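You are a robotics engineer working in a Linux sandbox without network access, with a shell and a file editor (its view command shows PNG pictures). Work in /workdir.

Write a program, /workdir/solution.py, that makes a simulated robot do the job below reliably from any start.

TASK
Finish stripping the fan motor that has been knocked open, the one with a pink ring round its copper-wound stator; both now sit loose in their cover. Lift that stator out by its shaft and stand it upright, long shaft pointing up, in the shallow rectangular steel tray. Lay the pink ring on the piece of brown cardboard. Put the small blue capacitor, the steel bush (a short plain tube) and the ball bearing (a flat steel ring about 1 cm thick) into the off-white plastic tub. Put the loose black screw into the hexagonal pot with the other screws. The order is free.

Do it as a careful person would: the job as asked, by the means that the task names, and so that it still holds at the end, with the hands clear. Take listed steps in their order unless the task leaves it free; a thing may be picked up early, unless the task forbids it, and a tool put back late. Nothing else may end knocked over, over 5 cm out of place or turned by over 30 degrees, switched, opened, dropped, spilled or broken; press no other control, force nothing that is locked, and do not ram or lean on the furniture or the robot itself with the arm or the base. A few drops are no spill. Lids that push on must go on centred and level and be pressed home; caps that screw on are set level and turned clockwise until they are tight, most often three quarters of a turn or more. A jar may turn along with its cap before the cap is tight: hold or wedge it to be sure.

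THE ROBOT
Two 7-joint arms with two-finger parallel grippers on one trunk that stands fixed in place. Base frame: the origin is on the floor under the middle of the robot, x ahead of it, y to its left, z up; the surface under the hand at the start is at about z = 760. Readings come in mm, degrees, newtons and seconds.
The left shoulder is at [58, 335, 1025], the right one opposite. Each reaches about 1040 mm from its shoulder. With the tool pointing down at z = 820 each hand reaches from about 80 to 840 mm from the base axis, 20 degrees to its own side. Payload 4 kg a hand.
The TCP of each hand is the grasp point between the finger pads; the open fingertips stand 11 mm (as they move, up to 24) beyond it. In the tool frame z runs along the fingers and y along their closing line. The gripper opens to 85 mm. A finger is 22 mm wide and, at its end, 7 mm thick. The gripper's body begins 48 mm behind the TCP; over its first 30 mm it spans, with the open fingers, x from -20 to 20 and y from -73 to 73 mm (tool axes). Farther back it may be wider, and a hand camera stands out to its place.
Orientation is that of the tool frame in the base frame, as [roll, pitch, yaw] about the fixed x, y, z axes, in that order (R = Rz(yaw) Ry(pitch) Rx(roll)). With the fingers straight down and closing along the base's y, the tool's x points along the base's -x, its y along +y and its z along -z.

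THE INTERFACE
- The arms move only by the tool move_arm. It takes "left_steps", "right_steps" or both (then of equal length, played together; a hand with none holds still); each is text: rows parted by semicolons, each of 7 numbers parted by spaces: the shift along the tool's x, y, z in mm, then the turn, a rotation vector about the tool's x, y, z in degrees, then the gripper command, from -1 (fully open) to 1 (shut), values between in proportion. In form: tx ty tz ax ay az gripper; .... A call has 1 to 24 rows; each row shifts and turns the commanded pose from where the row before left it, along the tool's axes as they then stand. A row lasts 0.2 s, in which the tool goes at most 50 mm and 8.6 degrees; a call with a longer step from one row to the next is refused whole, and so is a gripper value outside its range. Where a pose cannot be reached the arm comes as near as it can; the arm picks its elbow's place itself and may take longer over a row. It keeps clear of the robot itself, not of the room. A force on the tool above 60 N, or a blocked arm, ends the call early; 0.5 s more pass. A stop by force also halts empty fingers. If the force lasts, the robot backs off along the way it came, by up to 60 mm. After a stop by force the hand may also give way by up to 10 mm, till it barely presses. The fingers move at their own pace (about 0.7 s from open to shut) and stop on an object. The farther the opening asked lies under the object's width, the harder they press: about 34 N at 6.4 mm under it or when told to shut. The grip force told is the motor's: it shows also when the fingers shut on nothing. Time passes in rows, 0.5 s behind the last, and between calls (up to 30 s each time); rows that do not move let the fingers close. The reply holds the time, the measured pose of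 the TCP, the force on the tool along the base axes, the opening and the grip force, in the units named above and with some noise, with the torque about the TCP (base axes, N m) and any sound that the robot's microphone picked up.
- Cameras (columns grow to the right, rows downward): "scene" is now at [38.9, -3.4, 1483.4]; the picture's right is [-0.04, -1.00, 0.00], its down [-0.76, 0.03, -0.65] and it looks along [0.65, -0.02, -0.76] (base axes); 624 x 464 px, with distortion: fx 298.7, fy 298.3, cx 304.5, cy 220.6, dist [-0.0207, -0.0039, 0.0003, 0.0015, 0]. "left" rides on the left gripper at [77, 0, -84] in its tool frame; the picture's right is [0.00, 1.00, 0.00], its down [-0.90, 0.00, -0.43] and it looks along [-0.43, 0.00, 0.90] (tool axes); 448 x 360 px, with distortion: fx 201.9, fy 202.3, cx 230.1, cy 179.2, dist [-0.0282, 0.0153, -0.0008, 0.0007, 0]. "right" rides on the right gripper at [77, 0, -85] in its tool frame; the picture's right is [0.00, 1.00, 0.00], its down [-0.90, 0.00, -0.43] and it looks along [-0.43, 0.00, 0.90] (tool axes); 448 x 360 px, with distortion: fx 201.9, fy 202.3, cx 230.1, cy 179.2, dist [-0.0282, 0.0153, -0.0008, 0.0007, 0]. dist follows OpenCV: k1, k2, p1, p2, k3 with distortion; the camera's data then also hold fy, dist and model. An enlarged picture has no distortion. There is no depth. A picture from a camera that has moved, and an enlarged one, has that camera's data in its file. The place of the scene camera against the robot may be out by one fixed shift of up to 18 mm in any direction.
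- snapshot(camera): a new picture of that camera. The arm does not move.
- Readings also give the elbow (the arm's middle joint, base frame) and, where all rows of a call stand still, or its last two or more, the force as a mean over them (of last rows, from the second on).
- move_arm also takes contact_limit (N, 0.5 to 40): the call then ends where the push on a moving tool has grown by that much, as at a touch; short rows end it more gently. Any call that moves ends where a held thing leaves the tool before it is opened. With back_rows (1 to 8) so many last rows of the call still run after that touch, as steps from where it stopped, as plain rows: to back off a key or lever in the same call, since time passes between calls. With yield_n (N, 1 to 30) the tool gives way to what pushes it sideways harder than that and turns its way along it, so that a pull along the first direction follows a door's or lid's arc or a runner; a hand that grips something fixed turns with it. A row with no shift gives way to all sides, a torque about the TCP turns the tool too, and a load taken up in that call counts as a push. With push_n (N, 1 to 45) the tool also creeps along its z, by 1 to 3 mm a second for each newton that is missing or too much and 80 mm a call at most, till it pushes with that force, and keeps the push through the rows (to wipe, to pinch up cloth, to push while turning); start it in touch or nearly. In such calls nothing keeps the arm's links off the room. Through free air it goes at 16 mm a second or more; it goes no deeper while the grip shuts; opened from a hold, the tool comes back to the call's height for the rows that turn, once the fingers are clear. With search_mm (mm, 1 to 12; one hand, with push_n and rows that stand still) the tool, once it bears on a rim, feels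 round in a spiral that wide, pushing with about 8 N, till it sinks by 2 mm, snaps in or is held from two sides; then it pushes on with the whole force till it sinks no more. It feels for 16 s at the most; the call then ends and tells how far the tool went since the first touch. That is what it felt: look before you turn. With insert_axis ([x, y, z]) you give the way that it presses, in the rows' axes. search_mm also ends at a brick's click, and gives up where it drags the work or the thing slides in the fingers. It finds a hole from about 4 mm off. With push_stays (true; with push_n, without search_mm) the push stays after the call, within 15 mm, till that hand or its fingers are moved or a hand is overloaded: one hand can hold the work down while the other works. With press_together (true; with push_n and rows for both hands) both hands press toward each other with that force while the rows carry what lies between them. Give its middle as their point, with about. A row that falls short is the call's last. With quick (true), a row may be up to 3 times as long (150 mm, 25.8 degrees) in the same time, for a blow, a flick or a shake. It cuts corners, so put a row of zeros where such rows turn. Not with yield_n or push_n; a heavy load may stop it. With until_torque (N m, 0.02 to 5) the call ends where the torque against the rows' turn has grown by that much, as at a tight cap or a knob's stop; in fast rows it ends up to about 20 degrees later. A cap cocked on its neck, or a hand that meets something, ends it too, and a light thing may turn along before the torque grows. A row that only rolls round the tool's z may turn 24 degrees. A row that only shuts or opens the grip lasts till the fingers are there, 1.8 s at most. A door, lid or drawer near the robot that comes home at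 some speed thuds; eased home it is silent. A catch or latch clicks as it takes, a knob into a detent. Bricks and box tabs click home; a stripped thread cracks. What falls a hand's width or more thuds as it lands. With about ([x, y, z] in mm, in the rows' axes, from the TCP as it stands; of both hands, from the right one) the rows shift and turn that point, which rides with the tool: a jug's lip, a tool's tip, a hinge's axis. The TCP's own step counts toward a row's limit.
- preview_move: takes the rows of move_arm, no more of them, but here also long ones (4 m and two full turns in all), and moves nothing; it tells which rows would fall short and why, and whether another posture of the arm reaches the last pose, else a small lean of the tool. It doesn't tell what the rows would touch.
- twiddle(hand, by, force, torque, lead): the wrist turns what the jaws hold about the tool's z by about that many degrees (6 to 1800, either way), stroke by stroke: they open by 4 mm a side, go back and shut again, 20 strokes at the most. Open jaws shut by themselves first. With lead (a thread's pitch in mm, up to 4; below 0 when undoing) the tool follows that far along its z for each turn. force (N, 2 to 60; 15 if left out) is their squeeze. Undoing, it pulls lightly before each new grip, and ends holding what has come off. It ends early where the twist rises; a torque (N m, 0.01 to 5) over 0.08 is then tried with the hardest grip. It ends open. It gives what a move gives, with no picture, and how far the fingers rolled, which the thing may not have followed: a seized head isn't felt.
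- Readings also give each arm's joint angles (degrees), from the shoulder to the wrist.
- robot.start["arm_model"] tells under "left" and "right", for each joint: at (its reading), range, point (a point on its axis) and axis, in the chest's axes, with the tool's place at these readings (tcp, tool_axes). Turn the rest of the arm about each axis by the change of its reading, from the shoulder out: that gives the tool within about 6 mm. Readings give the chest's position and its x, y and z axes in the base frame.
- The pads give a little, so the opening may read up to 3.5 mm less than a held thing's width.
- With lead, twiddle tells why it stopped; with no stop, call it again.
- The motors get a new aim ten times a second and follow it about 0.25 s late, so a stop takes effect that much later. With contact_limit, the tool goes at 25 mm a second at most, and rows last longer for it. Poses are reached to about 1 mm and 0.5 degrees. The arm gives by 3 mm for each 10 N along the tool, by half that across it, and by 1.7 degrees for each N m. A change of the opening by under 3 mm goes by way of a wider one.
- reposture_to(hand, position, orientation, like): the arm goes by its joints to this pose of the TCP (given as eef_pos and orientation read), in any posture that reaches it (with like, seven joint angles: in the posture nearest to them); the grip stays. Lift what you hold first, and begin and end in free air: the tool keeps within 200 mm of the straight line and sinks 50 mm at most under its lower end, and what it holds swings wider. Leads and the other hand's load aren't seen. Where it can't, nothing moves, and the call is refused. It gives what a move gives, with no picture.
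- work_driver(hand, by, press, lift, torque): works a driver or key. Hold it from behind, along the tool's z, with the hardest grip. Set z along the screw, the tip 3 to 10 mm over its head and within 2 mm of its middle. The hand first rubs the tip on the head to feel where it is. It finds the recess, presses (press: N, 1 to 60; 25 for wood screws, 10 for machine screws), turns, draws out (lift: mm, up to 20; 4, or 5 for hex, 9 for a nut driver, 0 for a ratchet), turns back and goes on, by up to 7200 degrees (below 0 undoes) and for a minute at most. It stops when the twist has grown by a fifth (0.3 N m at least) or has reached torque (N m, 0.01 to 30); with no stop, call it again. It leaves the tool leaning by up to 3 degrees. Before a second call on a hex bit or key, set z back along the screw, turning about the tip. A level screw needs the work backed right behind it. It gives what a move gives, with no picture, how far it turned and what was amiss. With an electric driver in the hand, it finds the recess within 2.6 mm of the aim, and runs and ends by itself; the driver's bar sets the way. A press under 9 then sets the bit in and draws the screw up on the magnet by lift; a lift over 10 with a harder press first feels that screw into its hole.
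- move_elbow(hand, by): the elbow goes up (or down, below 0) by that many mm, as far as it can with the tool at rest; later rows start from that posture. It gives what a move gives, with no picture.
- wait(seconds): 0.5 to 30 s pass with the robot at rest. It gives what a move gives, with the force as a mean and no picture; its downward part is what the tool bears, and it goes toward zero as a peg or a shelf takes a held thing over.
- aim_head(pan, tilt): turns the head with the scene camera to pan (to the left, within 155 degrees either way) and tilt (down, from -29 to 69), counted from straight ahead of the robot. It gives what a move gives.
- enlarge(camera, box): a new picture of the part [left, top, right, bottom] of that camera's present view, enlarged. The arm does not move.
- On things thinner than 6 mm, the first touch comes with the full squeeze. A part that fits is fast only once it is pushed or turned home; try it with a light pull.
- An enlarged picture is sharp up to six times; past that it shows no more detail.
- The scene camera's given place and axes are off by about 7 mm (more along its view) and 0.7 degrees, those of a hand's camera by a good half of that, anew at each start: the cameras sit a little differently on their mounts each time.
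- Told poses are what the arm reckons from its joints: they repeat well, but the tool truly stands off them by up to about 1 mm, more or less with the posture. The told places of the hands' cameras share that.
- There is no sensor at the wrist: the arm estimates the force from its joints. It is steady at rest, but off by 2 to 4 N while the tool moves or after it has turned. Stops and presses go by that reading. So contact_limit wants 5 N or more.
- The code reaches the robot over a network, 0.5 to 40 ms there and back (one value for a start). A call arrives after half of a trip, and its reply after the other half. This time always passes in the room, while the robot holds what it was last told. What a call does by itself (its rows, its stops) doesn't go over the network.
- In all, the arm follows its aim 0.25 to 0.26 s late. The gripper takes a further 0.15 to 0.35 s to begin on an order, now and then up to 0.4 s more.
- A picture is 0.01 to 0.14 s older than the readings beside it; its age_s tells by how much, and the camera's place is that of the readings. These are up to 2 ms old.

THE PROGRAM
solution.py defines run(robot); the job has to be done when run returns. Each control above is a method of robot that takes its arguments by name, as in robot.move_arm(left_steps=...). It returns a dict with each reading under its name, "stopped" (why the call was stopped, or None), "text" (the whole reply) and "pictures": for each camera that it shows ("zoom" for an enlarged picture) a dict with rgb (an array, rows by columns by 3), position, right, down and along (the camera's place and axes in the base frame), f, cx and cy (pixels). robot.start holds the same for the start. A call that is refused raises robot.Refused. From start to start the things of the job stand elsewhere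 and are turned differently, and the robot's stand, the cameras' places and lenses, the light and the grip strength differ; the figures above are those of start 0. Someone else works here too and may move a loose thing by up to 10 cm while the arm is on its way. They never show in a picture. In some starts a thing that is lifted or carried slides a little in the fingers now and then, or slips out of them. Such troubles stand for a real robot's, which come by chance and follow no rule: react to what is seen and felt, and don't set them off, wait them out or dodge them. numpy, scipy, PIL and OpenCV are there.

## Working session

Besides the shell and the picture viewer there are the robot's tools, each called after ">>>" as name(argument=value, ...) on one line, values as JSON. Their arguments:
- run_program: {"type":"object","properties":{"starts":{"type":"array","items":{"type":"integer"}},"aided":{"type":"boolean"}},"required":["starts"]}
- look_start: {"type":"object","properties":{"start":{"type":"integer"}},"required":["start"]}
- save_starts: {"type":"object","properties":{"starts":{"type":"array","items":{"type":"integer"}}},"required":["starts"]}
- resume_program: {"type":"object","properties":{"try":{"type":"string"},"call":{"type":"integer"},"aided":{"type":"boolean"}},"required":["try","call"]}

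Start 0 reads:
clock: 0.0
left_eef_pos: [414.1, 199.8, 1159.6]
left_orientation: [180.0, 0.0, 179.9]
left_contact_force: [0.0, 0.0, 0.0]
left_torque: [0.0, 0.0, 0.0]
left_width: 85.3
left_grip_force: 0.0
left_joint angles: [-21.2, 15.3, -56.7, 74.8, 12.8, 96.5, 146.9]
left_elbow: [156.0, 376.0, 1432.2]
right_eef_pos: [431.0, -162.4, 1077.2]
right_orientation: [180.0, 0.1, 179.9]
right_contact_force: [0.0, 0.0, 0.0]
right_torque: [0.0, 0.0, 0.0]
right_width: 85.3
right_grip_force: 0.1
right_joint angles: [-9.7, 18.9, -47.5, 84.4, 13.9, 82.7, 142.0]
right_elbow: [188.1, -360.1, 1424.0]
chest position: [-0.0, 0.2, 1024.7]
chest axes: [[1.0, -0.0002, 0.0], [0.0002, 1.0, 0.0], [0.0, 0.0, 1.0]]
head pan, tilt: [-2.0, 49.1]
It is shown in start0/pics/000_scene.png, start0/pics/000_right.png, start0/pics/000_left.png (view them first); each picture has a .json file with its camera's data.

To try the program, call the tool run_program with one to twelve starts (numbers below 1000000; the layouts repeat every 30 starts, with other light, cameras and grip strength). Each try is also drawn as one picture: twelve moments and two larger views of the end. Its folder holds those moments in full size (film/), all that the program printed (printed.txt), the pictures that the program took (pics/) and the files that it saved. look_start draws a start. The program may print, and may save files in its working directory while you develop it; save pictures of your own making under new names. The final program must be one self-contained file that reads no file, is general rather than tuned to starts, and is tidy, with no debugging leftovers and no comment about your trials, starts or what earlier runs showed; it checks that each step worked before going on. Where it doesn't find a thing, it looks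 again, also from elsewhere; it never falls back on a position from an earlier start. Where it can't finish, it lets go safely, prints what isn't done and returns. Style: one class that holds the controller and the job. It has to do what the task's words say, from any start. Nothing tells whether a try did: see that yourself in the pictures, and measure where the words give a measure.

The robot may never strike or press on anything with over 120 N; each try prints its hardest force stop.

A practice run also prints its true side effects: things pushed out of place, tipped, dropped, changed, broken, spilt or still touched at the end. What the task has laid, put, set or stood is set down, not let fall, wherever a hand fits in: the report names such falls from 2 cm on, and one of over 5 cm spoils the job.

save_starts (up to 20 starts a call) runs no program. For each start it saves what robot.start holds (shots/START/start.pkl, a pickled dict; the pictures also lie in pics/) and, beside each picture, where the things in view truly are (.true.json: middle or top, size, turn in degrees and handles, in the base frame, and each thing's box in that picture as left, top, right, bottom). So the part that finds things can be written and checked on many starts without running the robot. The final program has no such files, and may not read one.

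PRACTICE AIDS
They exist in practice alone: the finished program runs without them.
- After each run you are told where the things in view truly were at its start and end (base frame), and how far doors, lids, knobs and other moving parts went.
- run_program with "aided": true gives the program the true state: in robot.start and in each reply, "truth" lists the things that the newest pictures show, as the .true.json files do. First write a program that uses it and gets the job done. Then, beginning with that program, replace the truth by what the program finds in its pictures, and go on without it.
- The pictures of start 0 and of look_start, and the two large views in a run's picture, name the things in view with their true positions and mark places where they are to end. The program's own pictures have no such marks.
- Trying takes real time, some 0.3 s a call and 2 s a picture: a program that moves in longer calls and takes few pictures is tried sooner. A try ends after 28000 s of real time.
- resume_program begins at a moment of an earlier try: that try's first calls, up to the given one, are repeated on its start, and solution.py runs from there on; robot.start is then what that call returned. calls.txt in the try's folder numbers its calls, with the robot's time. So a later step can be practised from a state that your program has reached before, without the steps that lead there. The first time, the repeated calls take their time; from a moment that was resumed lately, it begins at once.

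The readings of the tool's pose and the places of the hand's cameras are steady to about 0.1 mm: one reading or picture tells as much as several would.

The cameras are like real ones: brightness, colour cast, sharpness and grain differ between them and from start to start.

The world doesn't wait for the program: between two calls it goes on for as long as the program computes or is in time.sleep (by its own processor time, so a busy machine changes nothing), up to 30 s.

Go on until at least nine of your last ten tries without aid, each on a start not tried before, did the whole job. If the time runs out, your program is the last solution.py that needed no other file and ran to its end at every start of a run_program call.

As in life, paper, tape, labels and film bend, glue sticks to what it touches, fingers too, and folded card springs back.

```bash
cd /workdir && ls -laR . | head -60 && cat start0/pics/*.json | head -200; nproc; free -g; python3 -V; pip list 2>/dev/null | head -60
```

```text
.:
total 16
drwxr-xr-x  4 agent agent 4096 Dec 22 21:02 .
drwxr-xr-x 22 root  root  4096 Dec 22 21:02 ..
drwxr-xr-x  2 agent agent 4096 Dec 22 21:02 pics
drwxr-xr-x  3 agent agent 4096 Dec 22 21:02 start0

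./pics:
total 8
drwxr-xr-x 2 agent agent 4096 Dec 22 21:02 .
drwxr-xr-x 4 agent agent 4096 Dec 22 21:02 ..

./start0:
total 12
drwxr-xr-x 3 agent agent 4096 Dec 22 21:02 .
drwxr-xr-x 4 agent agent 4096 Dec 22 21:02 ..
drwxr-xr-x 2 agent agent 4096 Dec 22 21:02 pics

./start0/pics:
total 1052
drwxr-xr-x 2 agent agent   4096 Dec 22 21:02 .
drwxr-xr-x 3 agent agent   4096 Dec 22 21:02 ..
-rw-r--r-- 1 agent agent    269 Jan  1  1970 000_left.json
-rw-r--r-- 1 agent agent 256295 Jan  1  1970 000_left.png
-rw-r--r-- 1 agent agent    270 Jan  1  1970 000_right.json
-rw-r--r-- 1 agent agent 297441 Jan  1  1970 000_right.png
-rw-r--r-- 1 agent agent    274 Jan  1  1970 000_scene.json
-rw-r--r-- 1 agent agent 496316 Jan  1  1970 000_scene.png
{"position": [337.3, 200.4, 1244.5], "right": [-0.0001, 1.0, 0.0], "down": [0.9025, 0.0002, 0.4307], "along": [0.4307, 0.0001, -0.9025], "f": 201.9, "cx": 230.1, "cy": 179.2, "fy": 202.3, "dist": [-0.0282, 0.0153, -0.0008, 0.0007, 0], "model": "radial", "age_s": 0.015}{"position": [354.2, -161.9, 1161.0], "right": [0.0005, 1.0, 0.001], "down": [0.902, -0.0008, 0.4317], "along": [0.4317, 0.0007, -0.902], "f": 201.9, "cx": 230.1, "cy": 179.2, "fy": 202.3, "dist": [-0.0282, 0.0153, -0.0008, 0.0007, 0], "model": "radial", "age_s": 0.032}{"position": [38.9, -3.4, 1483.4], "right": [-0.0359, -0.9994, 0.0], "down": [-0.7553, 0.0271, -0.6548], "along": [0.6544, -0.0235, -0.7558], "f": 298.7, "cx": 304.5, "cy": 220.6, "fy": 298.3, "dist": [-0.0207, -0.0039, 0.0003, 0.0015, 0], "model": "radial", "age_s": 0.028}2
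               total        used        free      shared  buff/cache   available
Mem:               3           0           3           0           0           3
Swap:              0           0           0
Python 3.13.15
```

View /workdir/start0/pics/000_scene.png

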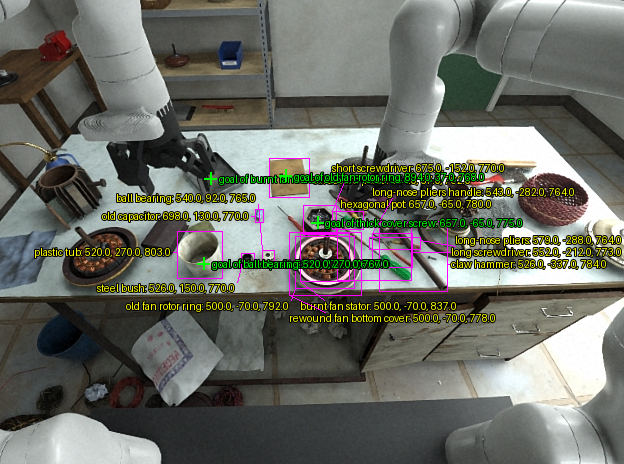

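View /workdir/start0/pics/000_right.png

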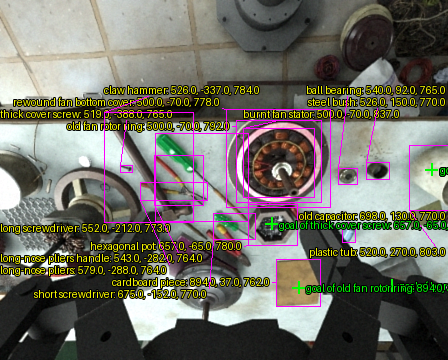

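View /workdir/start0/pics/000_left.png

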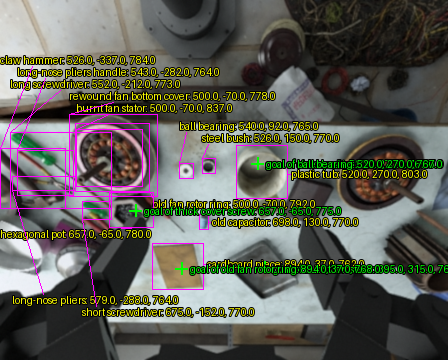

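>>> save_starts(starts=[0,1,2,3,4,5,6,7,8,9,10,11,12,13,14,15,16,17,18,19])

```text
shots/0: start.pkl, pics/000_scene.true.json, pics/000_right.true.json, pics/000_left.true.json
shots/1: start.pkl, pics/000_scene.true.json, pics/000_right.true.json, pics/000_left.true.json
shots/2: start.pkl, pics/000_scene.true.json, pics/000_right.true.json, pics/000_left.true.json
shots/3: start.pkl, pics/000_scene.true.json, pics/000_right.true.json, pics/000_left.true.json
shots/4: start.pkl, pics/000_scene.true.json, pics/000_right.true.json, pics/000_left.true.json
shots/5: start.pkl, pics/000_scene.true.json, pics/000_right.true.json, pics/000_left.true.json
shots/6: start.pkl, pics/000_scene.true.json, pics/000_right.true.json, pics/000_left.true.json
shots/7: start.pkl, pics/000_scene.true.json, pics/000_right.true.json, pics/000_left.true.json
shots/8: start.pkl, pics/000_scene.true.json, pics/000_right.true.json, pics/000_left.true.json
shots/9: start.pkl, pics/000_scene.true.json, pics/000_right.true.json, pics/000_left.true.json
shots/10: start.pkl, pics/000_scene.true.json, pics/000_right.true.json, pics/000_left.true.json
shots/11: start.pkl, pics/000_scene.true.json, pics/000_right.true.json, pics/000_left.true.json
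shots/12: start.pkl, pics/000_scene.true.json, pics/000_right.true.json, pics/000_left.true.json
shots/13: start.pkl, pics/000_scene.true.json, pics/000_right.true.json, pics/000_left.true.json
shots/14: start.pkl, pics/000_scene.true.json, pics/000_right.true.json, pics/000_left.true.json
shots/15: start.pkl, pics/000_scene.true.json, pics/000_right.true.json, pics/000_left.true.json
shots/16: start.pkl, pics/000_scene.true.json, pics/000_right.true.json, pics/000_left.true.json
shots/17: start.pkl, pics/000_scene.true.json, pics/000_right.true.json, pics/000_left.true.json
shots/18: start.pkl, pics/000_scene.true.json, pics/000_right.true.json, pics/000_left.true.json
shots/19: start.pkl, pics/000_scene.true.json, pics/000_right.true.json, pics/000_left.true.json
```

```bash
cd /workdir && mkdir -p dev tmp && cat > dev/tab.py <<'E'
import json,glob,sys,pickle
for s in sorted(int(p.split('/')[1]) for p in glob.glob('shots/*')):
    th={}
    for c in ('scene','left','right'):
        for t in json.load(open(f'shots/{s}/pics/000_{c}.true.json'))['things']:
            th[t['name']]=t
    st=pickle.load(open(f'shots/{s}/start.pkl','rb'))
    print('==',s,st['left_eef_pos'],st['right_eef_pos'],st['chest position'],st['head pan, tilt'],st['pictures']['left']['f'],st['pictures']['right']['f'],st['pictures']['scene']['f'])
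    for n,t in sorted(th.items()):
        if 'handle' in n: continue
        print('   %-26s'%n,[int(v) for v in t.get('centre',t.get('top'))],[int(v) for v in t.get('size')],t.get('yaw'),t.get('tilt'),t.get('foot_top_z'))
E
python3 dev/tab.py | head -130
python3 -c "
from PIL import Image
for k in range(5):
    W=Image.new('RGB',(1248*1,928*1))
    for i in range(4):
        W.paste(Image.open(f'shots/{k*4+i}/pics/000_scene.png'),((i%2)*624,(i//2)*464))
    W=W.resize((1872,1392),Image.LANCZOS)
    W.save(f'tmp/m{k}.png')
"
```

```text
== 0 [414.1, 199.8, 1159.6] [431.0, -162.4, 1077.2] [-0.0, 0.2, 1024.7] [-2.0, 49.1] 201.9 201.9 298.7
   ball bearing               [540, 92, 765] [35, 35, 11] -176.0 0 [760.0, 771.0]
   burnt fan stator           [500, -70, 837] [135, 135, 145] -90.0 0 [764.0, 909.0]
   cardboard piece            [894, 37, 762] [200, 130, 5] 5.0 0 [760.0, 765.0]
   claw hammer                [526, -337, 784] [254, 101, 27] -162.0 6 [758.0, 810.0]
   hexagonal pot              [657, -65, 780] [108, 94, 40] -84.0 0 [760.0, 800.0]
   long screwdriver           [552, -212, 773] [272, 26, 26] 41.0 0 [760.0, 786.0]
   long-nose pliers           [579, -288, 764] [147, 26, 10] 68.0 0 [759.0, 769.0]
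   old capacitor              [698, 130, 770] [38, 20, 21] 171.0 0 [760.0, 781.0]
   old fan rotor ring         [500, -70, 792] [162, 162, 25] -90.0 0 [780.0, 805.0]
   parts tray                 [895, 315, 764] [214, 144] -143.0 None None
   plastic tub                [520, 270, 803] [108, 105, 87] -90.0 0 [760.0, 847.0]
   rewound fan bottom cover   [500, -70, 778] [200, 200, 36] -90.0 0 [760.0, 796.0]
   short screwdriver          [675, -152, 770] [123, 20, 20] 52.0 0 [760.0, 780.0]
   steel bush                 [526, 150, 770] [33, 31, 20] -7.0 0 [760.0, 780.0]
   thick cover screw          [519, -388, 765] [24, 11, 10] -110.0 0 [760.0, 770.0]
== 1 [442.6, 315.4, 1092.2] [361.9, -101.9, 1140.2] [-0.2, -0.0, 1024.8] [1.5, 46.8] 201.9 201.9 321.6
   ball bearing               [687, 268, 765] [35, 35, 11] -157.0 0 [760.0, 771.0]
   burnt fan stator           [450, -20, 837] [135, 135, 145] -90.0 0 [764.0, 909.0]
   cardboard piece            [902, 105, 762] [200, 130, 5] -12.0 0 [760.0, 765.0]
   hexagonal pot              [607, -15, 780] [108, 94, 40] -84.0 0 [760.0, 800.0]
   leather wallet             [572, 462, 774] [97, 112, 29] -104.0 0 [760.0, 789.0]
   long screwdriver           [502, -162, 773] [272, 26, 26] 41.0 0 [760.0, 786.0]
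   old capacitor              [663, 215, 770] [38, 20, 21] 159.0 0 [760.0, 781.0]
   old fan rotor ring         [450, -20, 792] [162, 162, 25] -90.0 0 [780.0, 805.0]
   parts tray                 [834, 434, 764] [214, 144] 102.0 None None
   plastic tub                [493, 316, 803] [108, 105, 87] 82.0 0 [760.0, 847.0]
   rewound fan bottom cover   [450, -20, 778] [200, 200, 36] -90.0 0 [760.0, 796.0]
   rewound fan stator         [490, 620, 837] [135, 135, 145] -90.0 0 [764.0, 909.0]Traceback (most recent call last):
  File "/workdir/dev/tab.py", line 11, in <module>
    print('   %-26s'%n,[int(v) for v in t.get('centre',t.get('top'))],[int(v) for v in t.get('size')],t.get('yaw'),t.get('tilt'),t.get('foot_top_z'))
                                                                                       ~~~~~^^^^^^^^
TypeError: 'NoneType' object is not iterable
```

View /workdir/tmp/m0.png

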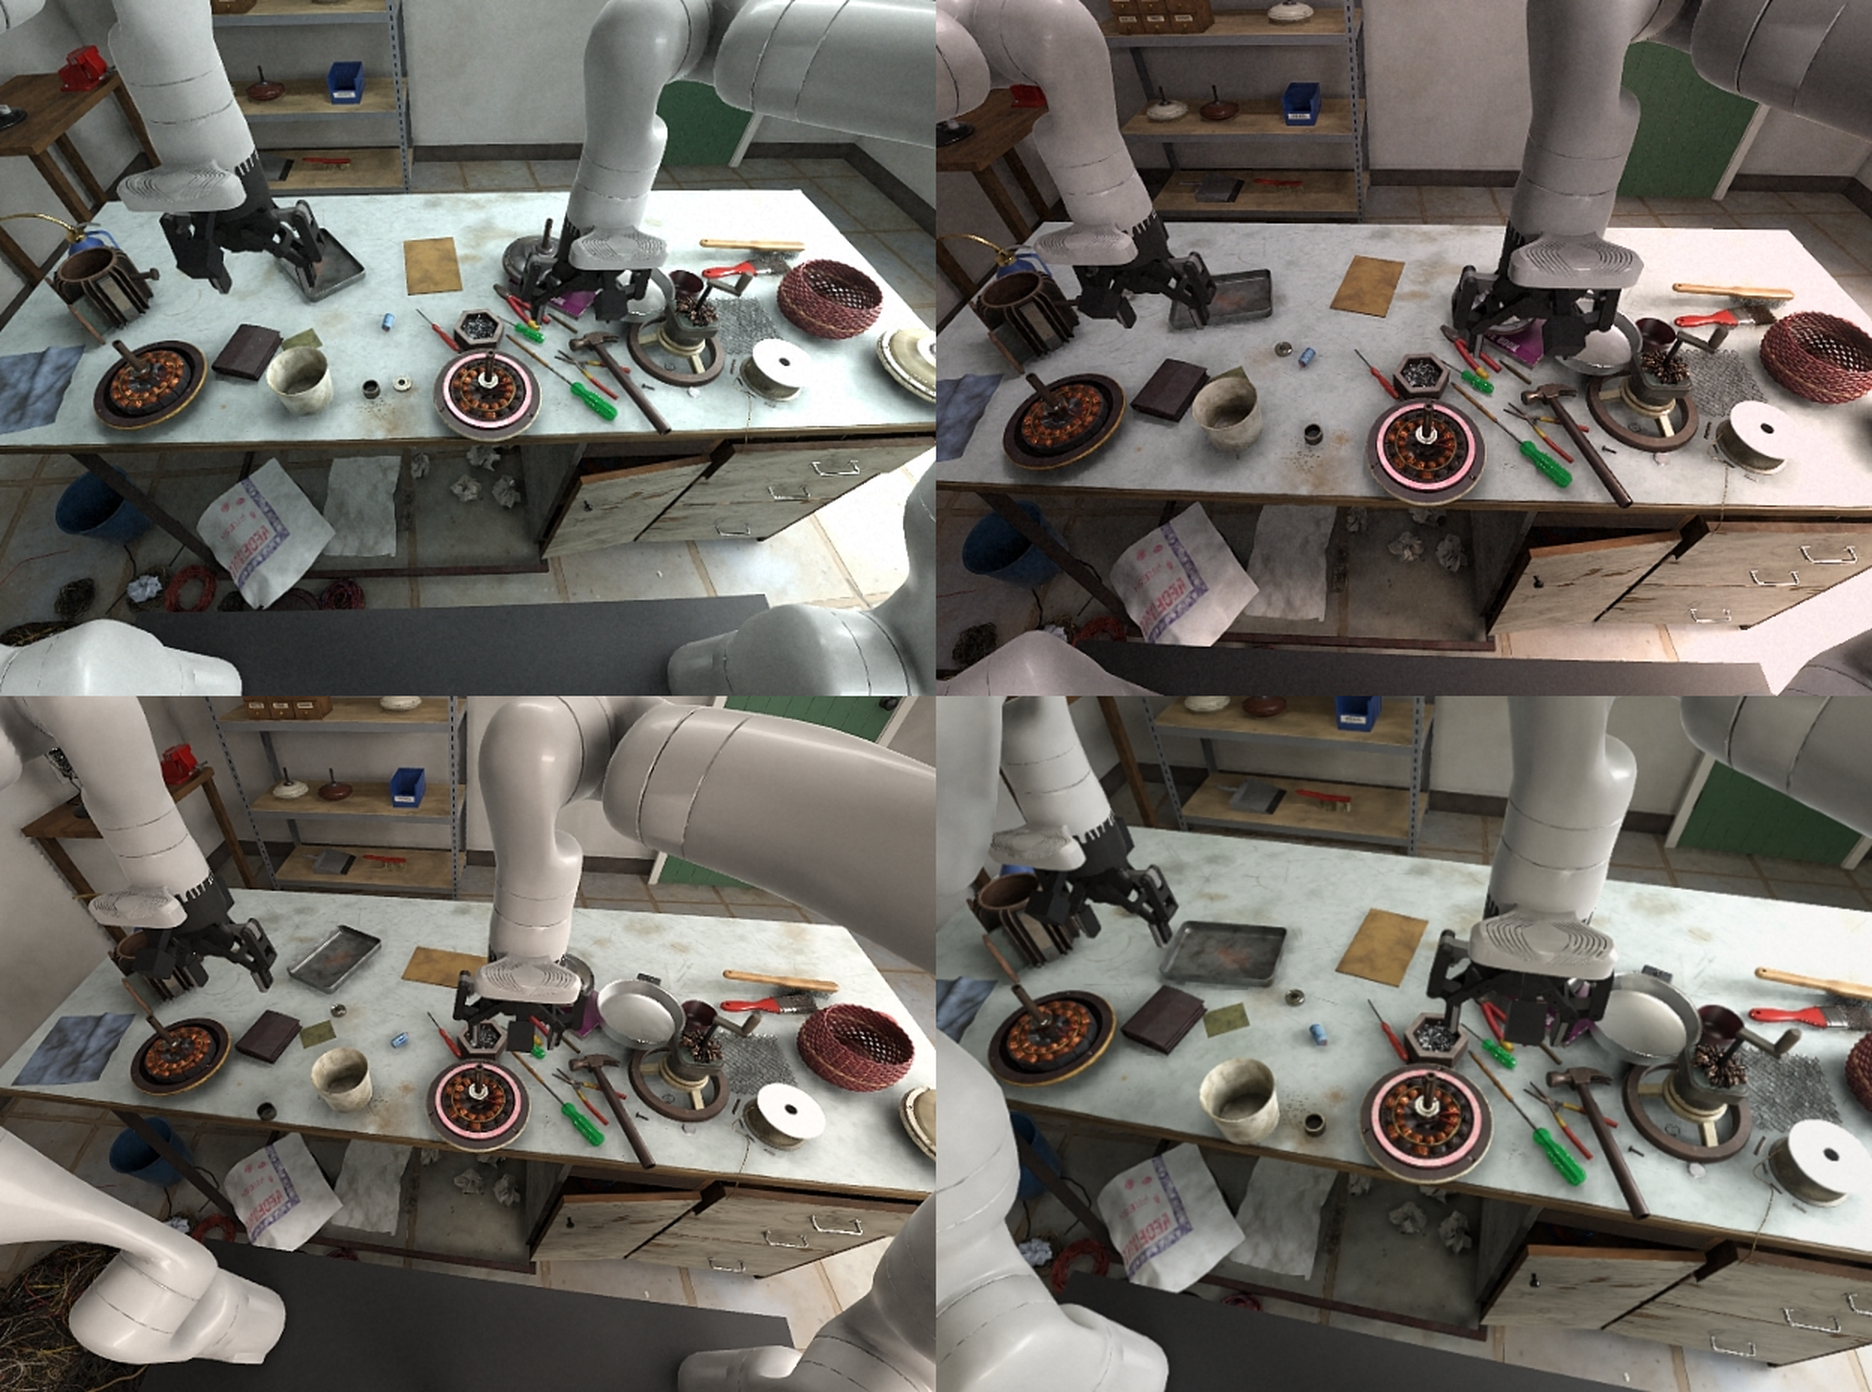

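```bash
cd /workdir && cat > dev/tab.py <<'E'
import json,glob,sys,pickle,numpy as np
ALL={}
for s in sorted(int(p.split('/')[1]) for p in glob.glob('shots/*')):
    th={}
    for c in ('scene','left','right'):
        for t in json.load(open(f'shots/{s}/pics/000_{c}.true.json'))['things']:
            th[t['name']]=t
    ALL[s]=th
    st=pickle.load(open(f'shots/{s}/start.pkl','rb'))
    print('==',s,st['left_eef_pos'],st['right_eef_pos'],st['chest position'],st['head pan, tilt'],st['pictures']['left']['f'],st['pictures']['right']['f'],st['pictures']['scene']['f'], st['left_orientation'], th['burnt fan stator']['centre'], th['burnt fan stator']['yaw'])
names=sorted({n for th in ALL.values() for n in th})
print(names)
for n in ['ball bearing','steel bush','old capacitor','thick cover screw','plastic tub','parts tray','cardboard piece','hexagonal pot']:
    print(n)
    for s,th in ALL.items():
        if n not in th: print('  ',s,'-'); continue
        t=th[n]; m=th['burnt fan stator']
        a=np.radians(m['yaw']+90); p=np.array(t.get('centre',t.get('top')))-m['centre']
        q=[p[0]*np.cos(a)+p[1]*np.sin(a),-p[0]*np.sin(a)+p[1]*np.cos(a)]
        print('  ',s,[int(v) for v in t.get('centre',t.get('top'))],int(t['yaw']),'rel',np.round(q).astype(int),t.get('tilt'),end=';' if s%2==0 else '\n')
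E
python3 dev/tab.py
```

```text
== 0 [414.1, 199.8, 1159.6] [431.0, -162.4, 1077.2] [-0.0, 0.2, 1024.7] [-2.0, 49.1] 201.9 201.9 298.7 [180.0, 0.0, 179.9] [500.0, -70.0, 837.0] -90.0
== 1 [442.6, 315.4, 1092.2] [361.9, -101.9, 1140.2] [-0.2, -0.0, 1024.8] [1.5, 46.8] 201.9 201.9 321.6 [180.0, 0.0, 180.0] [450.0, -20.0, 837.0] -90.0
== 2 [405.7, 361.5, 1121.5] [375.3, -13.9, 1091.3] [0.3, -0.1, 1024.7] [7.9, 49.9] 201.9 201.9 278.6 [-180.0, 0.1, -180.0] [450.0, 30.0, 837.0] -90.0
== 3 [473.7, 410.9, 1075.5] [374.6, -35.9, 1123.1] [-0.1, 0.1, 1024.8] [10.5, 51.2] 201.9 201.9 358.9 [-180.0, 0.0, -180.0] [450.0, 30.0, 837.0] -90.0
== 4 [501.0, 335.4, 1077.5] [374.6, -33.5, 1094.1] [0.1, 0.2, 1024.9] [2.2, 50.5] 201.9 201.9 308.7 [-180.0, 0.0, -180.0] [500.0, 30.0, 837.0] -90.0
== 5 [385.9, 250.8, 1153.4] [364.0, -94.3, 1158.4] [0.1, -0.1, 1024.7] [10.3, 58.9] 201.9 201.9 299.3 [-179.9, 0.0, 180.0] [450.0, -20.0, 837.0] -90.0
== 6 [429.2, 334.0, 1063.8] [376.6, -12.5, 1058.7] [-0.1, -0.1, 1024.8] [14.5, 48.4] 201.9 201.9 274.3 [-180.0, 0.1, -179.9] [450.0, 30.0, 837.0] -90.0
== 7 [438.7, 321.0, 1113.5] [371.1, -62.6, 1127.7] [0.0, -0.1, 1024.8] [-1.5, 50.3] 201.9 201.9 354.6 [-180.0, 0.1, -180.0] [450.0, -20.0, 837.0] -90.0
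== 8 [422.3, 343.1, 1115.1] [453.1, -81.0, 1103.7] [0.0, -0.1, 1024.9] [1.1, 52.2] 201.9 201.9 324.0 [179.9, 0.1, -179.7] [500.0, 30.0, 837.0] -90.0
== 9 [450.8, 304.2, 1066.3] [439.8, -131.4, 1139.5] [0.0, -0.0, 1024.9] [-0.3, 45.7] 201.9 201.9 296.3 [179.9, 0.2, 180.0] [450.0, -70.0, 837.0] -90.0
== 10 [412.9, 200.9, 1160.2] [444.2, -118.2, 1106.0] [0.1, -0.1, 1024.8] [-2.2, 53.7] 201.9 201.9 332.6 [179.9, 0.0, -179.9] [500.0, -70.0, 837.0] -90.0
== 11 [461.7, 287.2, 1096.4] [375.0, -28.2, 1122.3] [0.1, 0.0, 1025.0] [14.7, 52.0] 201.9 201.9 285.1 [-180.0, 0.1, -180.0] [450.0, 30.0, 837.0] -90.0
== 12 [442.0, 316.7, 1079.0] [444.2, -119.2, 1109.2] [0.1, -0.0, 1024.8] [3.3, 59.0] 201.9 201.9 306.8 [-179.8, 0.1, 180.0] [450.0, 30.0, 837.0] -90.0
== 13 [411.9, 204.6, 1095.2] [357.5, -117.0, 1144.7] [0.2, 0.2, 1024.8] [-4.5, 52.9] 201.9 201.9 296.9 [-180.0, 0.1, -179.8] [500.0, -70.0, 837.0] -90.0
== 14 [464.9, 420.6, 1109.8] [449.3, -94.8, 1062.6] [-0.1, 0.1, 1024.9] [-6.7, 60.5] 201.9 201.9 273.9 [179.9, 0.1, 180.0] [450.0, 30.0, 837.0] -90.0
== 15 [487.7, 412.6, 1087.6] [449.5, -97.9, 1059.3] [0.2, 0.1, 1024.8] [4.4, 53.9] 201.9 201.9 340.4 [179.9, 0.0, 180.0] [450.0, 30.0, 837.0] -90.0
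== 16 [424.9, 339.4, 1143.6] [445.7, -112.0, 1126.3] [0.0, -0.0, 1024.5] [-1.2, 50.6] 201.9 201.9 306.6 [-180.0, 0.1, -179.9] [450.0, -20.0, 837.0] -90.0
== 17 [411.0, 206.7, 1162.9] [448.2, -103.2, 1081.4] [-0.0, 0.1, 1024.8] [3.7, 45.3] 201.9 201.9 348.7 [-180.0, 0.0, 180.0] [500.0, -70.0, 837.0] -90.0
== 18 [475.7, 263.0, 1096.0] [439.9, -135.7, 1119.1] [-0.0, -0.0, 1025.0] [1.9, 44.6] 201.9 201.9 322.5 [-180.0, 0.1, 180.0] [450.0, -20.0, 837.0] -90.0
== 19 [445.5, 311.8, 1097.3] [447.9, -104.0, 1119.5] [0.0, -0.1, 1024.8] [11.6, 50.3] 201.9 201.9 358.5 [180.0, 0.1, 180.0] [450.0, 30.0, 837.0] -90.0
['ball bearing', 'bunch of burnt copper wire', 'burnt fan bottom cover', 'burnt fan stator', 'cardboard piece', 'claw hammer', 'hexagonal pot', 'leather wallet', 'long screwdriver', 'long-nose pliers', 'long-nose pliers handle', 'old capacitor', 'old fan rotor ring', 'parts tray', 'plastic tub', 'rewound fan bottom cover', 'rewound fan stator', 'short screwdriver', 'slot insulating paper', 'steel bush', 'thick cover screw', 'thin screwdriver']
ball bearing
   0 [540, 92, 765] -176 rel [ 40 162] 0;   1 [687, 268, 765] -157 rel [237 288] 0
   2 [670, 382, 765] -156 rel [220 352] 0;   3 [669, 303, 765] 110 rel [219 273] 0
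   4 [722, 386, 765] 24 rel [222 356] 0;   5 [674, 328, 765] 9 rel [224 348] 0
   6 [616, 325, 765] 109 rel [166 295] 0;   7 [469, 150, 765] -74 rel [ 19 170] 0
   8 [717, 292, 765] -77 rel [217 262] 0;   9 [477, 132, 765] -36 rel [ 27 202] 0
   10 [629, 117, 765] -59 rel [129 187] 0;   11 [492, 217, 765] 26 rel [ 42 187] 0
   12 [608, 253, 765] 35 rel [158 223] 0;   13 [631, 117, 765] -98 rel [131 187] 0
   14 [645, 268, 765] 27 rel [195 238] 0;   15 [521, 169, 765] 177 rel [ 71 139] 0
   16 [489, 200, 765] -144 rel [ 39 220] 0;   17 [607, 116, 765] 96 rel [107 186] 0
   18 [581, 192, 765] -148 rel [131 212] 0;   19 [549, 281, 765] 4 rel [ 99 251] 0
steel bush
   0 [526, 150, 770] -7 rel [ 26 220] 0;   1 [484, 176, 770] 161 rel [ 34 196] 0
   2 [391, 440, 770] 92 rel [-59 410] 0;   3 [421, 196, 770] 80 rel [-29 166] 0
   4 [629, 265, 770] -168 rel [129 235] 0;   5 [578, 218, 770] 87 rel [128 238] 0
   6 [540, 252, 770] 103 rel [ 90 222] 0;   7 [593, 275, 770] 10 rel [143 295] 0
   8 [441, 224, 770] -72 rel [-59 194] 0;   9 [481, 196, 770] 169 rel [ 31 266] 0
   10 [474, 95, 770] -54 rel [-26 165] 0;   11 [551, 299, 770] 91 rel [101 269] 0
   12 [441, 216, 770] 162 rel [ -9 186] 0;   13 [525, 142, 770] 144 rel [ 25 212] 0
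   14 [479, 254, 770] -165 rel [ 29 224] 0;   15 [466, 202, 770] 18 rel [ 16 172] 0
   16 [590, 215, 770] -69 rel [140 235] 0;   17 [631, 167, 770] 88 rel [131 237] 0
   18 [387, 134, 770] -149 rel [-63 154] 0;   19 [457, 195, 770] -7 rel [  7 165] 0
old capacitor
   0 [698, 130, 770] 171 rel [198 200] 0;   1 [663, 215, 770] 159 rel [213 235] 0
   2 [595, 216, 770] -41 rel [145 186] 0;   3 [591, 236, 770] -143 rel [141 206] 0
   4 [525, 232, 770] 63 rel [ 25 202] 0;   5 [551, 274, 770] -73 rel [101 294] 0
   6 [527, 372, 770] -37 rel [ 77 342] 0;   7 [750, 236, 770] -130 rel [300 256] 0
   8 [685, 236, 770] 124 rel [185 206] 0;   9 [556, 176, 770] 71 rel [106 246] 0
   10 [621, 249, 770] -164 rel [121 319] 0;   11 [625, 312, 770] 65 rel [175 282] 0
   12 [739, 148, 770] 56 rel [289 118] 0;   13 [512, 81, 770] -100 rel [ 12 151] 0
   14 [678, 383, 770] -51 rel [228 353] 0;   15 [618, 325, 770] -21 rel [168 295] 0
   16 [674, 272, 770] 83 rel [224 292] 0;   17 [641, 223, 770] 109 rel [141 293] 0
   18 [477, 130, 770] -153 rel [ 27 150] 0;   19 [721, 77, 770] -93 rel [271  47] 0
thick cover screw
   0 [519, -388, 765] -110 rel [  19 -318] 0;   1 [469, -338, 765] -110 rel [  19 -318] 0
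   2 [469, -288, 765] -110 rel [  19 -318] 0;   3 [469, -288, 765] -110 rel [  19 -318] 0
   4 [519, -288, 765] -110 rel [  19 -318] 0;   5 [469, -338, 765] -110 rel [  19 -318] 0
   6 [469, -288, 765] -110 rel [  19 -318] 0;   7 [469, -338, 765] -110 rel [  19 -318] 0
   8 [519, -288, 765] -110 rel [  19 -318] 0;   9 [469, -388, 765] -110 rel [  19 -318] 0
   10 [519, -388, 765] -110 rel [  19 -318] 0;   11 [469, -288, 765] -110 rel [  19 -318] 0
   12 [469, -288, 765] -110 rel [  19 -318] 0;   13 -
   14 [469, -288, 765] -110 rel [  19 -318] 0;   15 [469, -288, 765] -110 rel [  19 -318] 0
   16 [469, -338, 765] -110 rel [  19 -318] 0;   17 [519, -388, 765] -110 rel [  19 -318] 0
   18 [469, -338, 765] -110 rel [  19 -318] 0;   19 [469, -288, 765] -110 rel [  19 -318] 0
plastic tub
   0 [520, 270, 803] -90 rel [ 20 340] 0;   1 [493, 316, 803] 82 rel [ 43 336] 0
   2 [455, 292, 803] -101 rel [  5 262] 0;   3 [418, 301, 803] -91 rel [-32 271] 0
   4 [516, 347, 803] 132 rel [ 16 317] 0;   5 [417, 236, 803] 93 rel [-33 256] 0
   6 [420, 334, 803] -93 rel [-30 304] 0;   7 [432, 295, 803] 14 rel [-18 315] 0
   8 [494, 321, 803] -171 rel [ -6 291] 0;   9 [423, 293, 803] 170 rel [-27 363] 0
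   10 [498, 222, 803] 23 rel [ -2 292] 0;   11 [443, 361, 803] -158 rel [ -7 331] 0
   12 [472, 339, 803] -152 rel [ 22 309] 0;   13 [516, 243, 803] 98 rel [ 16 313] 0
   14 [474, 356, 803] 176 rel [ 24 326] 0;   15 [469, 295, 803] -90 rel [ 19 265] 0
   16 [423, 351, 803] 86 rel [-27 371] 0;   17 [510, 252, 803] 160 rel [ 10 322] 0
   18 [427, 287, 803] 20 rel [-23 307] 0;   19 [418, 420, 803] 4 rel [-32 390] 0
parts tray
   0 [895, 315, 764] -143 rel [395 385] None;   1 [834, 434, 764] 102 rel [384 454] None
   2 [848, 443, 764] 157 rel [398 413] None;   3 [751, 467, 764] 94 rel [301 437] None
   4 [891, 390, 764] -157 rel [391 360] None;   5 [823, 310, 764] -89 rel [373 330] None
   6 [825, 432, 764] -102 rel [375 402] None;   7 [844, 402, 764] -141 rel [394 422] None
   8 [849, 470, 764] -68 rel [349 440] None;   9 [804, 280, 764] -178 rel [354 350] None
   10 [844, 372, 764] -166 rel [344 442] None;   11 [854, 420, 764] -119 rel [404 390] None
   12 [827, 479, 764] 135 rel [377 449] None;   13 [913, 341, 764] -72 rel [413 411] None
   14 [888, 422, 764] -160 rel [438 392] None;   15 [882, 472, 764] 126 rel [432 442] None
   16 [858, 427, 764] -46 rel [408 447] None;   17 [930, 297, 764] -157 rel [430 367] None
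   18 [868, 407, 764] 94 rel [418 427] None;   19 [853, 422, 764] -109 rel [403 392] None
cardboard piece
   0 [894, 37, 762] 5 rel [394 107] 0;   1 [902, 105, 762] -12 rel [452 125] 0
   2 [850, 150, 762] -98 rel [400 120] 0;   3 [843, 170, 762] -9 rel [393 140] 0
   4 [923, 180, 762] 179 rel [423 150] 0;   5 [775, 75, 762] -91 rel [325  95] 0
   6 [871, 132, 762] -89 rel [421 102] 0;   7 [888, 105, 762] 106 rel [438 125] 0
   8 [895, 139, 762] -119 rel [395 109] 0;   9 [816, 98, 762] 172 rel [366 168] 0
   10 [948, 173, 762] -9 rel [448 243] 0;   11 [866, 109, 762] 20 rel [416  79] 0
   12 [900, 199, 762] 2 rel [450 169] 0;   13 [937, 33, 762] -164 rel [437 103] 0
   14 [838, 139, 762] 100 rel [388 109] 0;   15 [884, 159, 762] 172 rel [434 129] 0
   16 [814, 64, 762] 3 rel [364  84] 0;   17 [922, 72, 762] 10 rel [422 142] 0
   18 [860, 84, 762] 108 rel [410 104] 0;   19 [825, 190, 762] -174 rel [375 160] 0
hexagonal pot
   0 [657, -65, 780] -84 rel [157   5] 0;   1 [607, -15, 780] -84 rel [157   5] 0
   2 [607, 35, 780] -84 rel [157   5] 0;   3 [607, 35, 780] -84 rel [157   5] 0
   4 [657, 35, 780] -84 rel [157   5] 0;   5 [607, -15, 780] -84 rel [157   5] 0
   6 [607, 35, 780] -84 rel [157   5] 0;   7 [607, -15, 780] -84 rel [157   5] 0
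   8 [657, 35, 780] -84 rel [157   5] 0;   9 [607, -65, 780] -84 rel [157   5] 0
   10 [657, -65, 780] -84 rel [157   5] 0;   11 [607, 35, 780] -84 rel [157   5] 0
   12 [607, 35, 780] -84 rel [157   5] 0;   13 [657, -65, 780] -84 rel [157   5] 0
   14 [607, 35, 780] -84 rel [157   5] 0;   15 [607, 35, 780] -84 rel [157   5] 0
   16 [607, -15, 780] -84 rel [157   5] 0;   17 [657, -65, 780] -84 rel [157   5] 0
   18 [607, -15, 780] -84 rel [157   5] 0;   19 [607, 35, 780] -84 rel [157   5] 0
```

```bash
cd /workdir && cat > dev/base.py <<'E'
import numpy as np, time, pickle
from scipy.spatial.transform import Rotation as Rot

def tool(heading=0., tilt=0., roll=0.):
    return (Rot.from_euler('z',heading,degrees=True)*Rot.from_euler('y',-tilt,degrees=True)*Rot.from_euler('x',180,degrees=True)*Rot.from_euler('z',roll,degrees=True)).as_matrix()

class B:
    def __init__(s, robot):
        s.r=robot; s.last=robot.start; s.g={'left':-1.,'right':-1.}
        s.truth={}
        s.note(robot.start)
    def note(s,rep):
        s.last=rep
        for t in rep.get('truth') or []:
            if isinstance(t,dict): s.truth[t['name']]=t
        return rep
    def pose(s,h):
        return np.array(s.last[h+'_eef_pos'],float), Rot.from_euler('xyz',s.last[h+'_orientation'],degrees=True).as_matrix()
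    def rows(s,h,p,R,step=45,ang=8):
        p0,R0=s.pose(h)
        if R is None: R=R0
        rv=Rot.from_matrix(R0.T@R).as_rotvec(degrees=True)
        n=int(max(1,np.ceil(np.linalg.norm(p-p0)/step),np.ceil(np.linalg.norm(rv)/ang)))
        out=[];Rc=R0
        for i in range(n):
            out.append(list(Rc.T@(p-p0)/n)+list(rv/n)+[s.g[h]])
            Rc=Rc@Rot.from_rotvec(rv/n,degrees=True).as_matrix()
        return out
    def send(s,h,rows,**k):
        for i in range(0,len(rows),24):
            rep=s.note(s.r.move_arm(**{h+'_steps':'; '.join(' '.join('%.3f'%v for v in r) for r in rows[i:i+24])},**k))
            if rep['stopped']:
                print('STOP',rep['stopped']); break
        return rep
    def go(s,h,p,R=None,step=45,ang=8,**k):
        p=np.array(p,float)
        rep=s.send(h,s.rows(h,p,R,step,ang),**k)
        s.say(h,'go %s'%np.round(p,1))
        return rep
    def say(s,h,m):
        L=s.last
        print(m,'|',L['clock'],L[h+'_eef_pos'],L[h+'_orientation'],'F',L[h+'_contact_force'],'T',L[h+'_torque'],'w',L[h+'_width'],L[h+'_grip_force'],'q',L[h+'_joint angles'])
    def grip(s,h,w):
        s.g[h]=float(np.clip(1-2*w/85,-1,1))
        s.send(h,[[0]*6+[s.g[h]]]); s.say(h,'grip %.1f'%w)
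    def roll(s,h,a):
        n=int(np.ceil(abs(a)/20))
        s.send(h,[[0]*5+[a/n,s.g[h]]]*n); s.say(h,'roll')
    def zoom(s,cam,P,half):
        pic=s.note(s.r.snapshot(camera=cam))['pictures'][cam]
        d=np.array(P)-pic['position']
        u=pic['cx']+pic['f']*(d@pic['right'])/(d@pic['along']); v=pic['cy']+pic['f']*(d@pic['down'])/(d@pic['along'])
        H,W=pic['rgb'].shape[:2]
        box=[max(0,u-half),max(0,v-half),min(W,u+half),min(H,v+half)]
        return s.r.enlarge(camera=cam,box=[int(b) for b in box])
E
cat dev/base.py > solution.py; cat >> solution.py <<'E'

def run(robot):
    b=B(robot)
    print(type(robot.start.get('truth')), str(robot.start.get('truth'))[:300])
    t=time.time()
    b.go('left',[420,330,1120]); print(time.time()-t, b.last['text'], b.last.keys(), type(b.last['pictures']), list(b.last['pictures']))
    b.go('right',[420,-330,1120])
    b.roll('left',-20); b.roll('right',20)
    b.roll('left',-160); b.roll('right',160)
    b.go('left',[330,620,1120],tool(0)); b.go('right',[330,-620,1120],tool(0))
    r=robot.aim_head(pan=0,tilt=50); print(r['text'], list(r['pictures']))
    t=time.time();r=robot.snapshot(camera='scene'); print(time.time()-t,r['text'],r.keys())
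    for box in ([130,140,330,290],[290,160,490,310],[270,220,370,295]):
        t=time.time();r=robot.enlarge(camera='scene',box=box); p=r['pictures']['zoom']; print(time.time()-t,r['text'],{k:(v if k!='rgb' else v.shape) for k,v in p.items()})
    rows=b.rows('left',np.array([930,300,880.]),tool(0,10),step=200,ang=50)
    r=robot.preview_move(left_steps='; '.join(' '.join('%.3f'%v for v in r) for r in rows)); print(r)
    b.go('left',[480,270,960],tool(0,10)); b.zoom('left',[520,270,800],90)
    b.go('left',[510,120,930],tool(0,10)); b.go('left',[510,120,860],tool(0,10)); b.zoom('left',[533,120,765],80)
    b.go('left',[680,130,860],tool(0,20)); b.zoom('left',[698,130,770],50)
    b.go('left',[860,300,900],tool(0,28)); b.zoom('left',[895,315,770],150)
    b.go('left',[840,50,900],tool(-15,28)); b.zoom('left',[894,37,770],150)
    b.go('left',[700,200,1100],tool(0,20));b.go('left',[330,620,1120],tool(0))
    b.go('right',[480,-70,1000],tool(0,25)); b.zoom('right',[500,-70,800],90)
    b.go('right',[540,-70,980],tool(0,-10)); b.zoom('right',[500,-70,820],100)
    b.go('right',[500,-388,980],tool(0,10));b.go('right',[500,-388,890],tool(0,10)); b.zoom('right',[519,-388,765],38)
    b.go('right',[500,-388,1000],tool(0,10));b.go('right',[650,-65,1000],tool(0,20));b.go('right',[650,-65,920],tool(0,20)); b.zoom('right',[657,-65,780],70)
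E
```

```text
(no output)
```

>>> run_program(starts=[0], aided=true)

```text
start 0: the program crashed; ended at 20 s after 17 calls; force stops 0; side effects: none; picture: runs/002_start0/film.png
truly, at the start (base frame, mm): burnt fan stator middle [500.0, -70.0, 837.0], turned -90.0 degrees; parts tray top [895.0, 315.0, 764.0], turned -143.0 degrees; old fan rotor ring middle [500.0, -70.0, 792.0], turned -90.0 degrees; cardboard piece middle [894.0, 37.0, 762.0], turned 5.0 degrees; old capacitor middle [698.0, 130.0, 770.0], turned 171.0 degrees; plastic tub middle [520.0, 270.0, 803.0], turned -90.0 degrees; steel bush middle [526.0, 150.0, 770.0], turned -7.0 degrees; ball bearing middle [540.0, 92.0, 765.0], turned -176.0 degrees; thick cover screw middle [519.0, -388.0, 765.0], turned -110.0 degrees; hexagonal pot middle [657.0, -65.0, 780.0], turned -84.0 degrees; rewound fan bottom cover middle [500.0, -70.0, 778.0], turned -90.0 degrees; long screwdriver middle [552.0, -212.0, 773.0], turned 41.0 degrees; long-nose pliers handle middle [543.0, -282.0, 764.0], turned to 24.0 degrees (shut 0.0, open 24.0); claw hammer middle [526.0, -337.0, 784.0], turned -162.0 degrees; long-nose pliers middle [579.0, -288.0, 764.0], turned 68.0 degrees; short screwdriver middle [675.0, -152.0, 770.0], turned 52.0 degrees
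truly, at the end (base frame, mm): burnt fan stator middle [500.0, -70.0, 837.0], turned -90.0 degrees; parts tray top [895.0, 315.0, 764.0], turned -143.0 degrees; old fan rotor ring middle [500.0, -70.0, 792.0], turned -90.0 degrees; cardboard piece middle [894.0, 37.0, 762.0], turned 5.0 degrees; old capacitor middle [698.0, 130.0, 770.0], turned 171.0 degrees; plastic tub middle [520.0, 270.0, 803.0], turned -90.0 degrees; steel bush middle [526.0, 150.0, 770.0], turned -7.0 degrees; ball bearing middle [540.0, 92.0, 765.0], turned -176.0 degrees; thick cover screw middle [519.0, -388.0, 765.0], turned -110.0 degrees; hexagonal pot middle [657.0, -65.0, 780.0], turned -84.0 degrees; slot insulating paper middle [650.0, 312.0, 760.0], its own corners [[605.0, 327.0, 760.0], [645.0, 264.0, 760.0], [696.0, 297.0, 760.0], [655.0, 360.0, 760.0]], 100% lying open; leather wallet middle [622.0, 412.0, 774.0], turned -104.0 degrees; rewound fan stator middle [540.0, 570.0, 837.0], turned -90.0 degrees; burnt fan bottom cover middle [540.0, 570.0, 778.0], turned -70.0 degrees; thin screwdriver middle [679.0, 24.0, 766.0], turned 37.0 degrees; bunch of burnt copper wire middle [596.0, -491.0, 879.0], turned 180.0 degrees
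truly, parts that move: long-nose pliers handle turns from 0 (shut) to 24 (open) degrees: 24 at the start, 24 to 24 on the way, 24 at the end; winder crank turns from 0 (shut) to 360 (open) degrees: 0 at the start, 0 to 0 on the way, 0 at the end
.0, 20.0], 'yaw': -7.0, 'tilt': 0, 'foot_top_z': [760.0, 780.0]}, {'name': 'ball bearing', 'centre': [540.0, 92.0, 765.0], 'size': [35.0, 35.0, 11.0], 'yaw': -176.0, 'tilt': 0, 'foot_top_z': [760.0, 771.0]}, {'name': 'thick cover screw', 'centre': [519.0, -388.0, 765.0], 'size': [24.0, 11.0, 10.0], 'yaw': -110.0, 'tilt': 0, 'foot_top_z': [760.0, 770.0]}, {'name': 'hexagonal pot', 'centre': [657.0, -65.0, 780.0], 'size': [108.0, 94.0, 40.0], 'yaw': -84.0, 'tilt': 0, 'foot_top_z': [760.0, 800.0]}, {'name': 'bunch of burnt copper wire', 'centre': [596.0, -491.0, 879.0], 'size': [36.0, 36.0, 17.0], 'yaw': 180.0, 'tilt': 0, 'foot_top_z': [871.0, 888.0]}, {'name': 'steel pin', 'centre': [472.0, -611.0, 762.0], 'size': [18.0, 4.0, 5.0], 'yaw': 60.0, 'tilt': 30, 'foot_top_z': [759.0, 765.0]}, {'name': 'winding wire', 'centre': [469.0, -558.0, 761.0], 'corners': [[549.0, -590.0, 789.0], [395.0, -536.0, 712.0], [395.0, -536.0, 712.0], [549.0, -590.0, 789.0]], 'top_z': 789.0}, {'name': 'rewound fan stator', 'centre': [540.0, 570.0, 837.0], 'size': [135.0, 135.0, 145.0], 'yaw': -90.0, 'tilt': 0, 'foot_top_z': [764.0, 909.0]}, {'name': 'winding wire spool', 'centre': [536.0, -641.0, 787.0], 'size': [112.0, 107.0, 55.0], 'yaw': -90.0, 'tilt': 0, 'foot_top_z': [760.0, 815.0]}, {'name': 'bunch of burnt copper wire', 'centre': [596.0, -453.0, 879.0], 'size': [36.0, 36.0, 17.0], 'yaw': 90.0, 'tilt': 0, 'foot_top_z': [871.0, 888.0]}], 'pictures': {}}
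go [480. 270. 960.] | 20.3 [479.2, 271.2, 960.8] [-180.0, -9.8, -0.1] F [-4.9, -0.4, -3.0] T [0.31, -0.48, 0.21] w 85.3 0.1 q [48.2, 18.3, 50.8, 108.9, -18.3, 50.7, 10.6]
Traceback (most recent call last):
  File "solution.py", line 73, in run
    b.go('left',[510,120,930],tool(0,10)); b.go('left',[510,120,860],tool(0,10)); b.zoom('left',[533,120,765],80)
    ~~~~^^^^^^^^^^^^^^^^^^^^^^^^^^^^^^^^^
  File "solution.py", line 37, in go
    rep=s.send(h,s.rows(h,p,R,step,ang),**k)
                 ~~~~~~^^^^^^^^^^^^^^^^
  File "solution.py", line 20, in rows
    p0,R0=s.pose(h)
          ~~~~~~^^^
  File "solution.py", line 18, in pose
    return np.array(s.last[h+'_eef_pos'],float), Rot.from_euler('xyz',s.last[h+'_orientation'],degrees=True).as_matrix()
                    ~~~~~~^^^^^^^^^^^^^^
KeyError: 'left_eef_pos'
```

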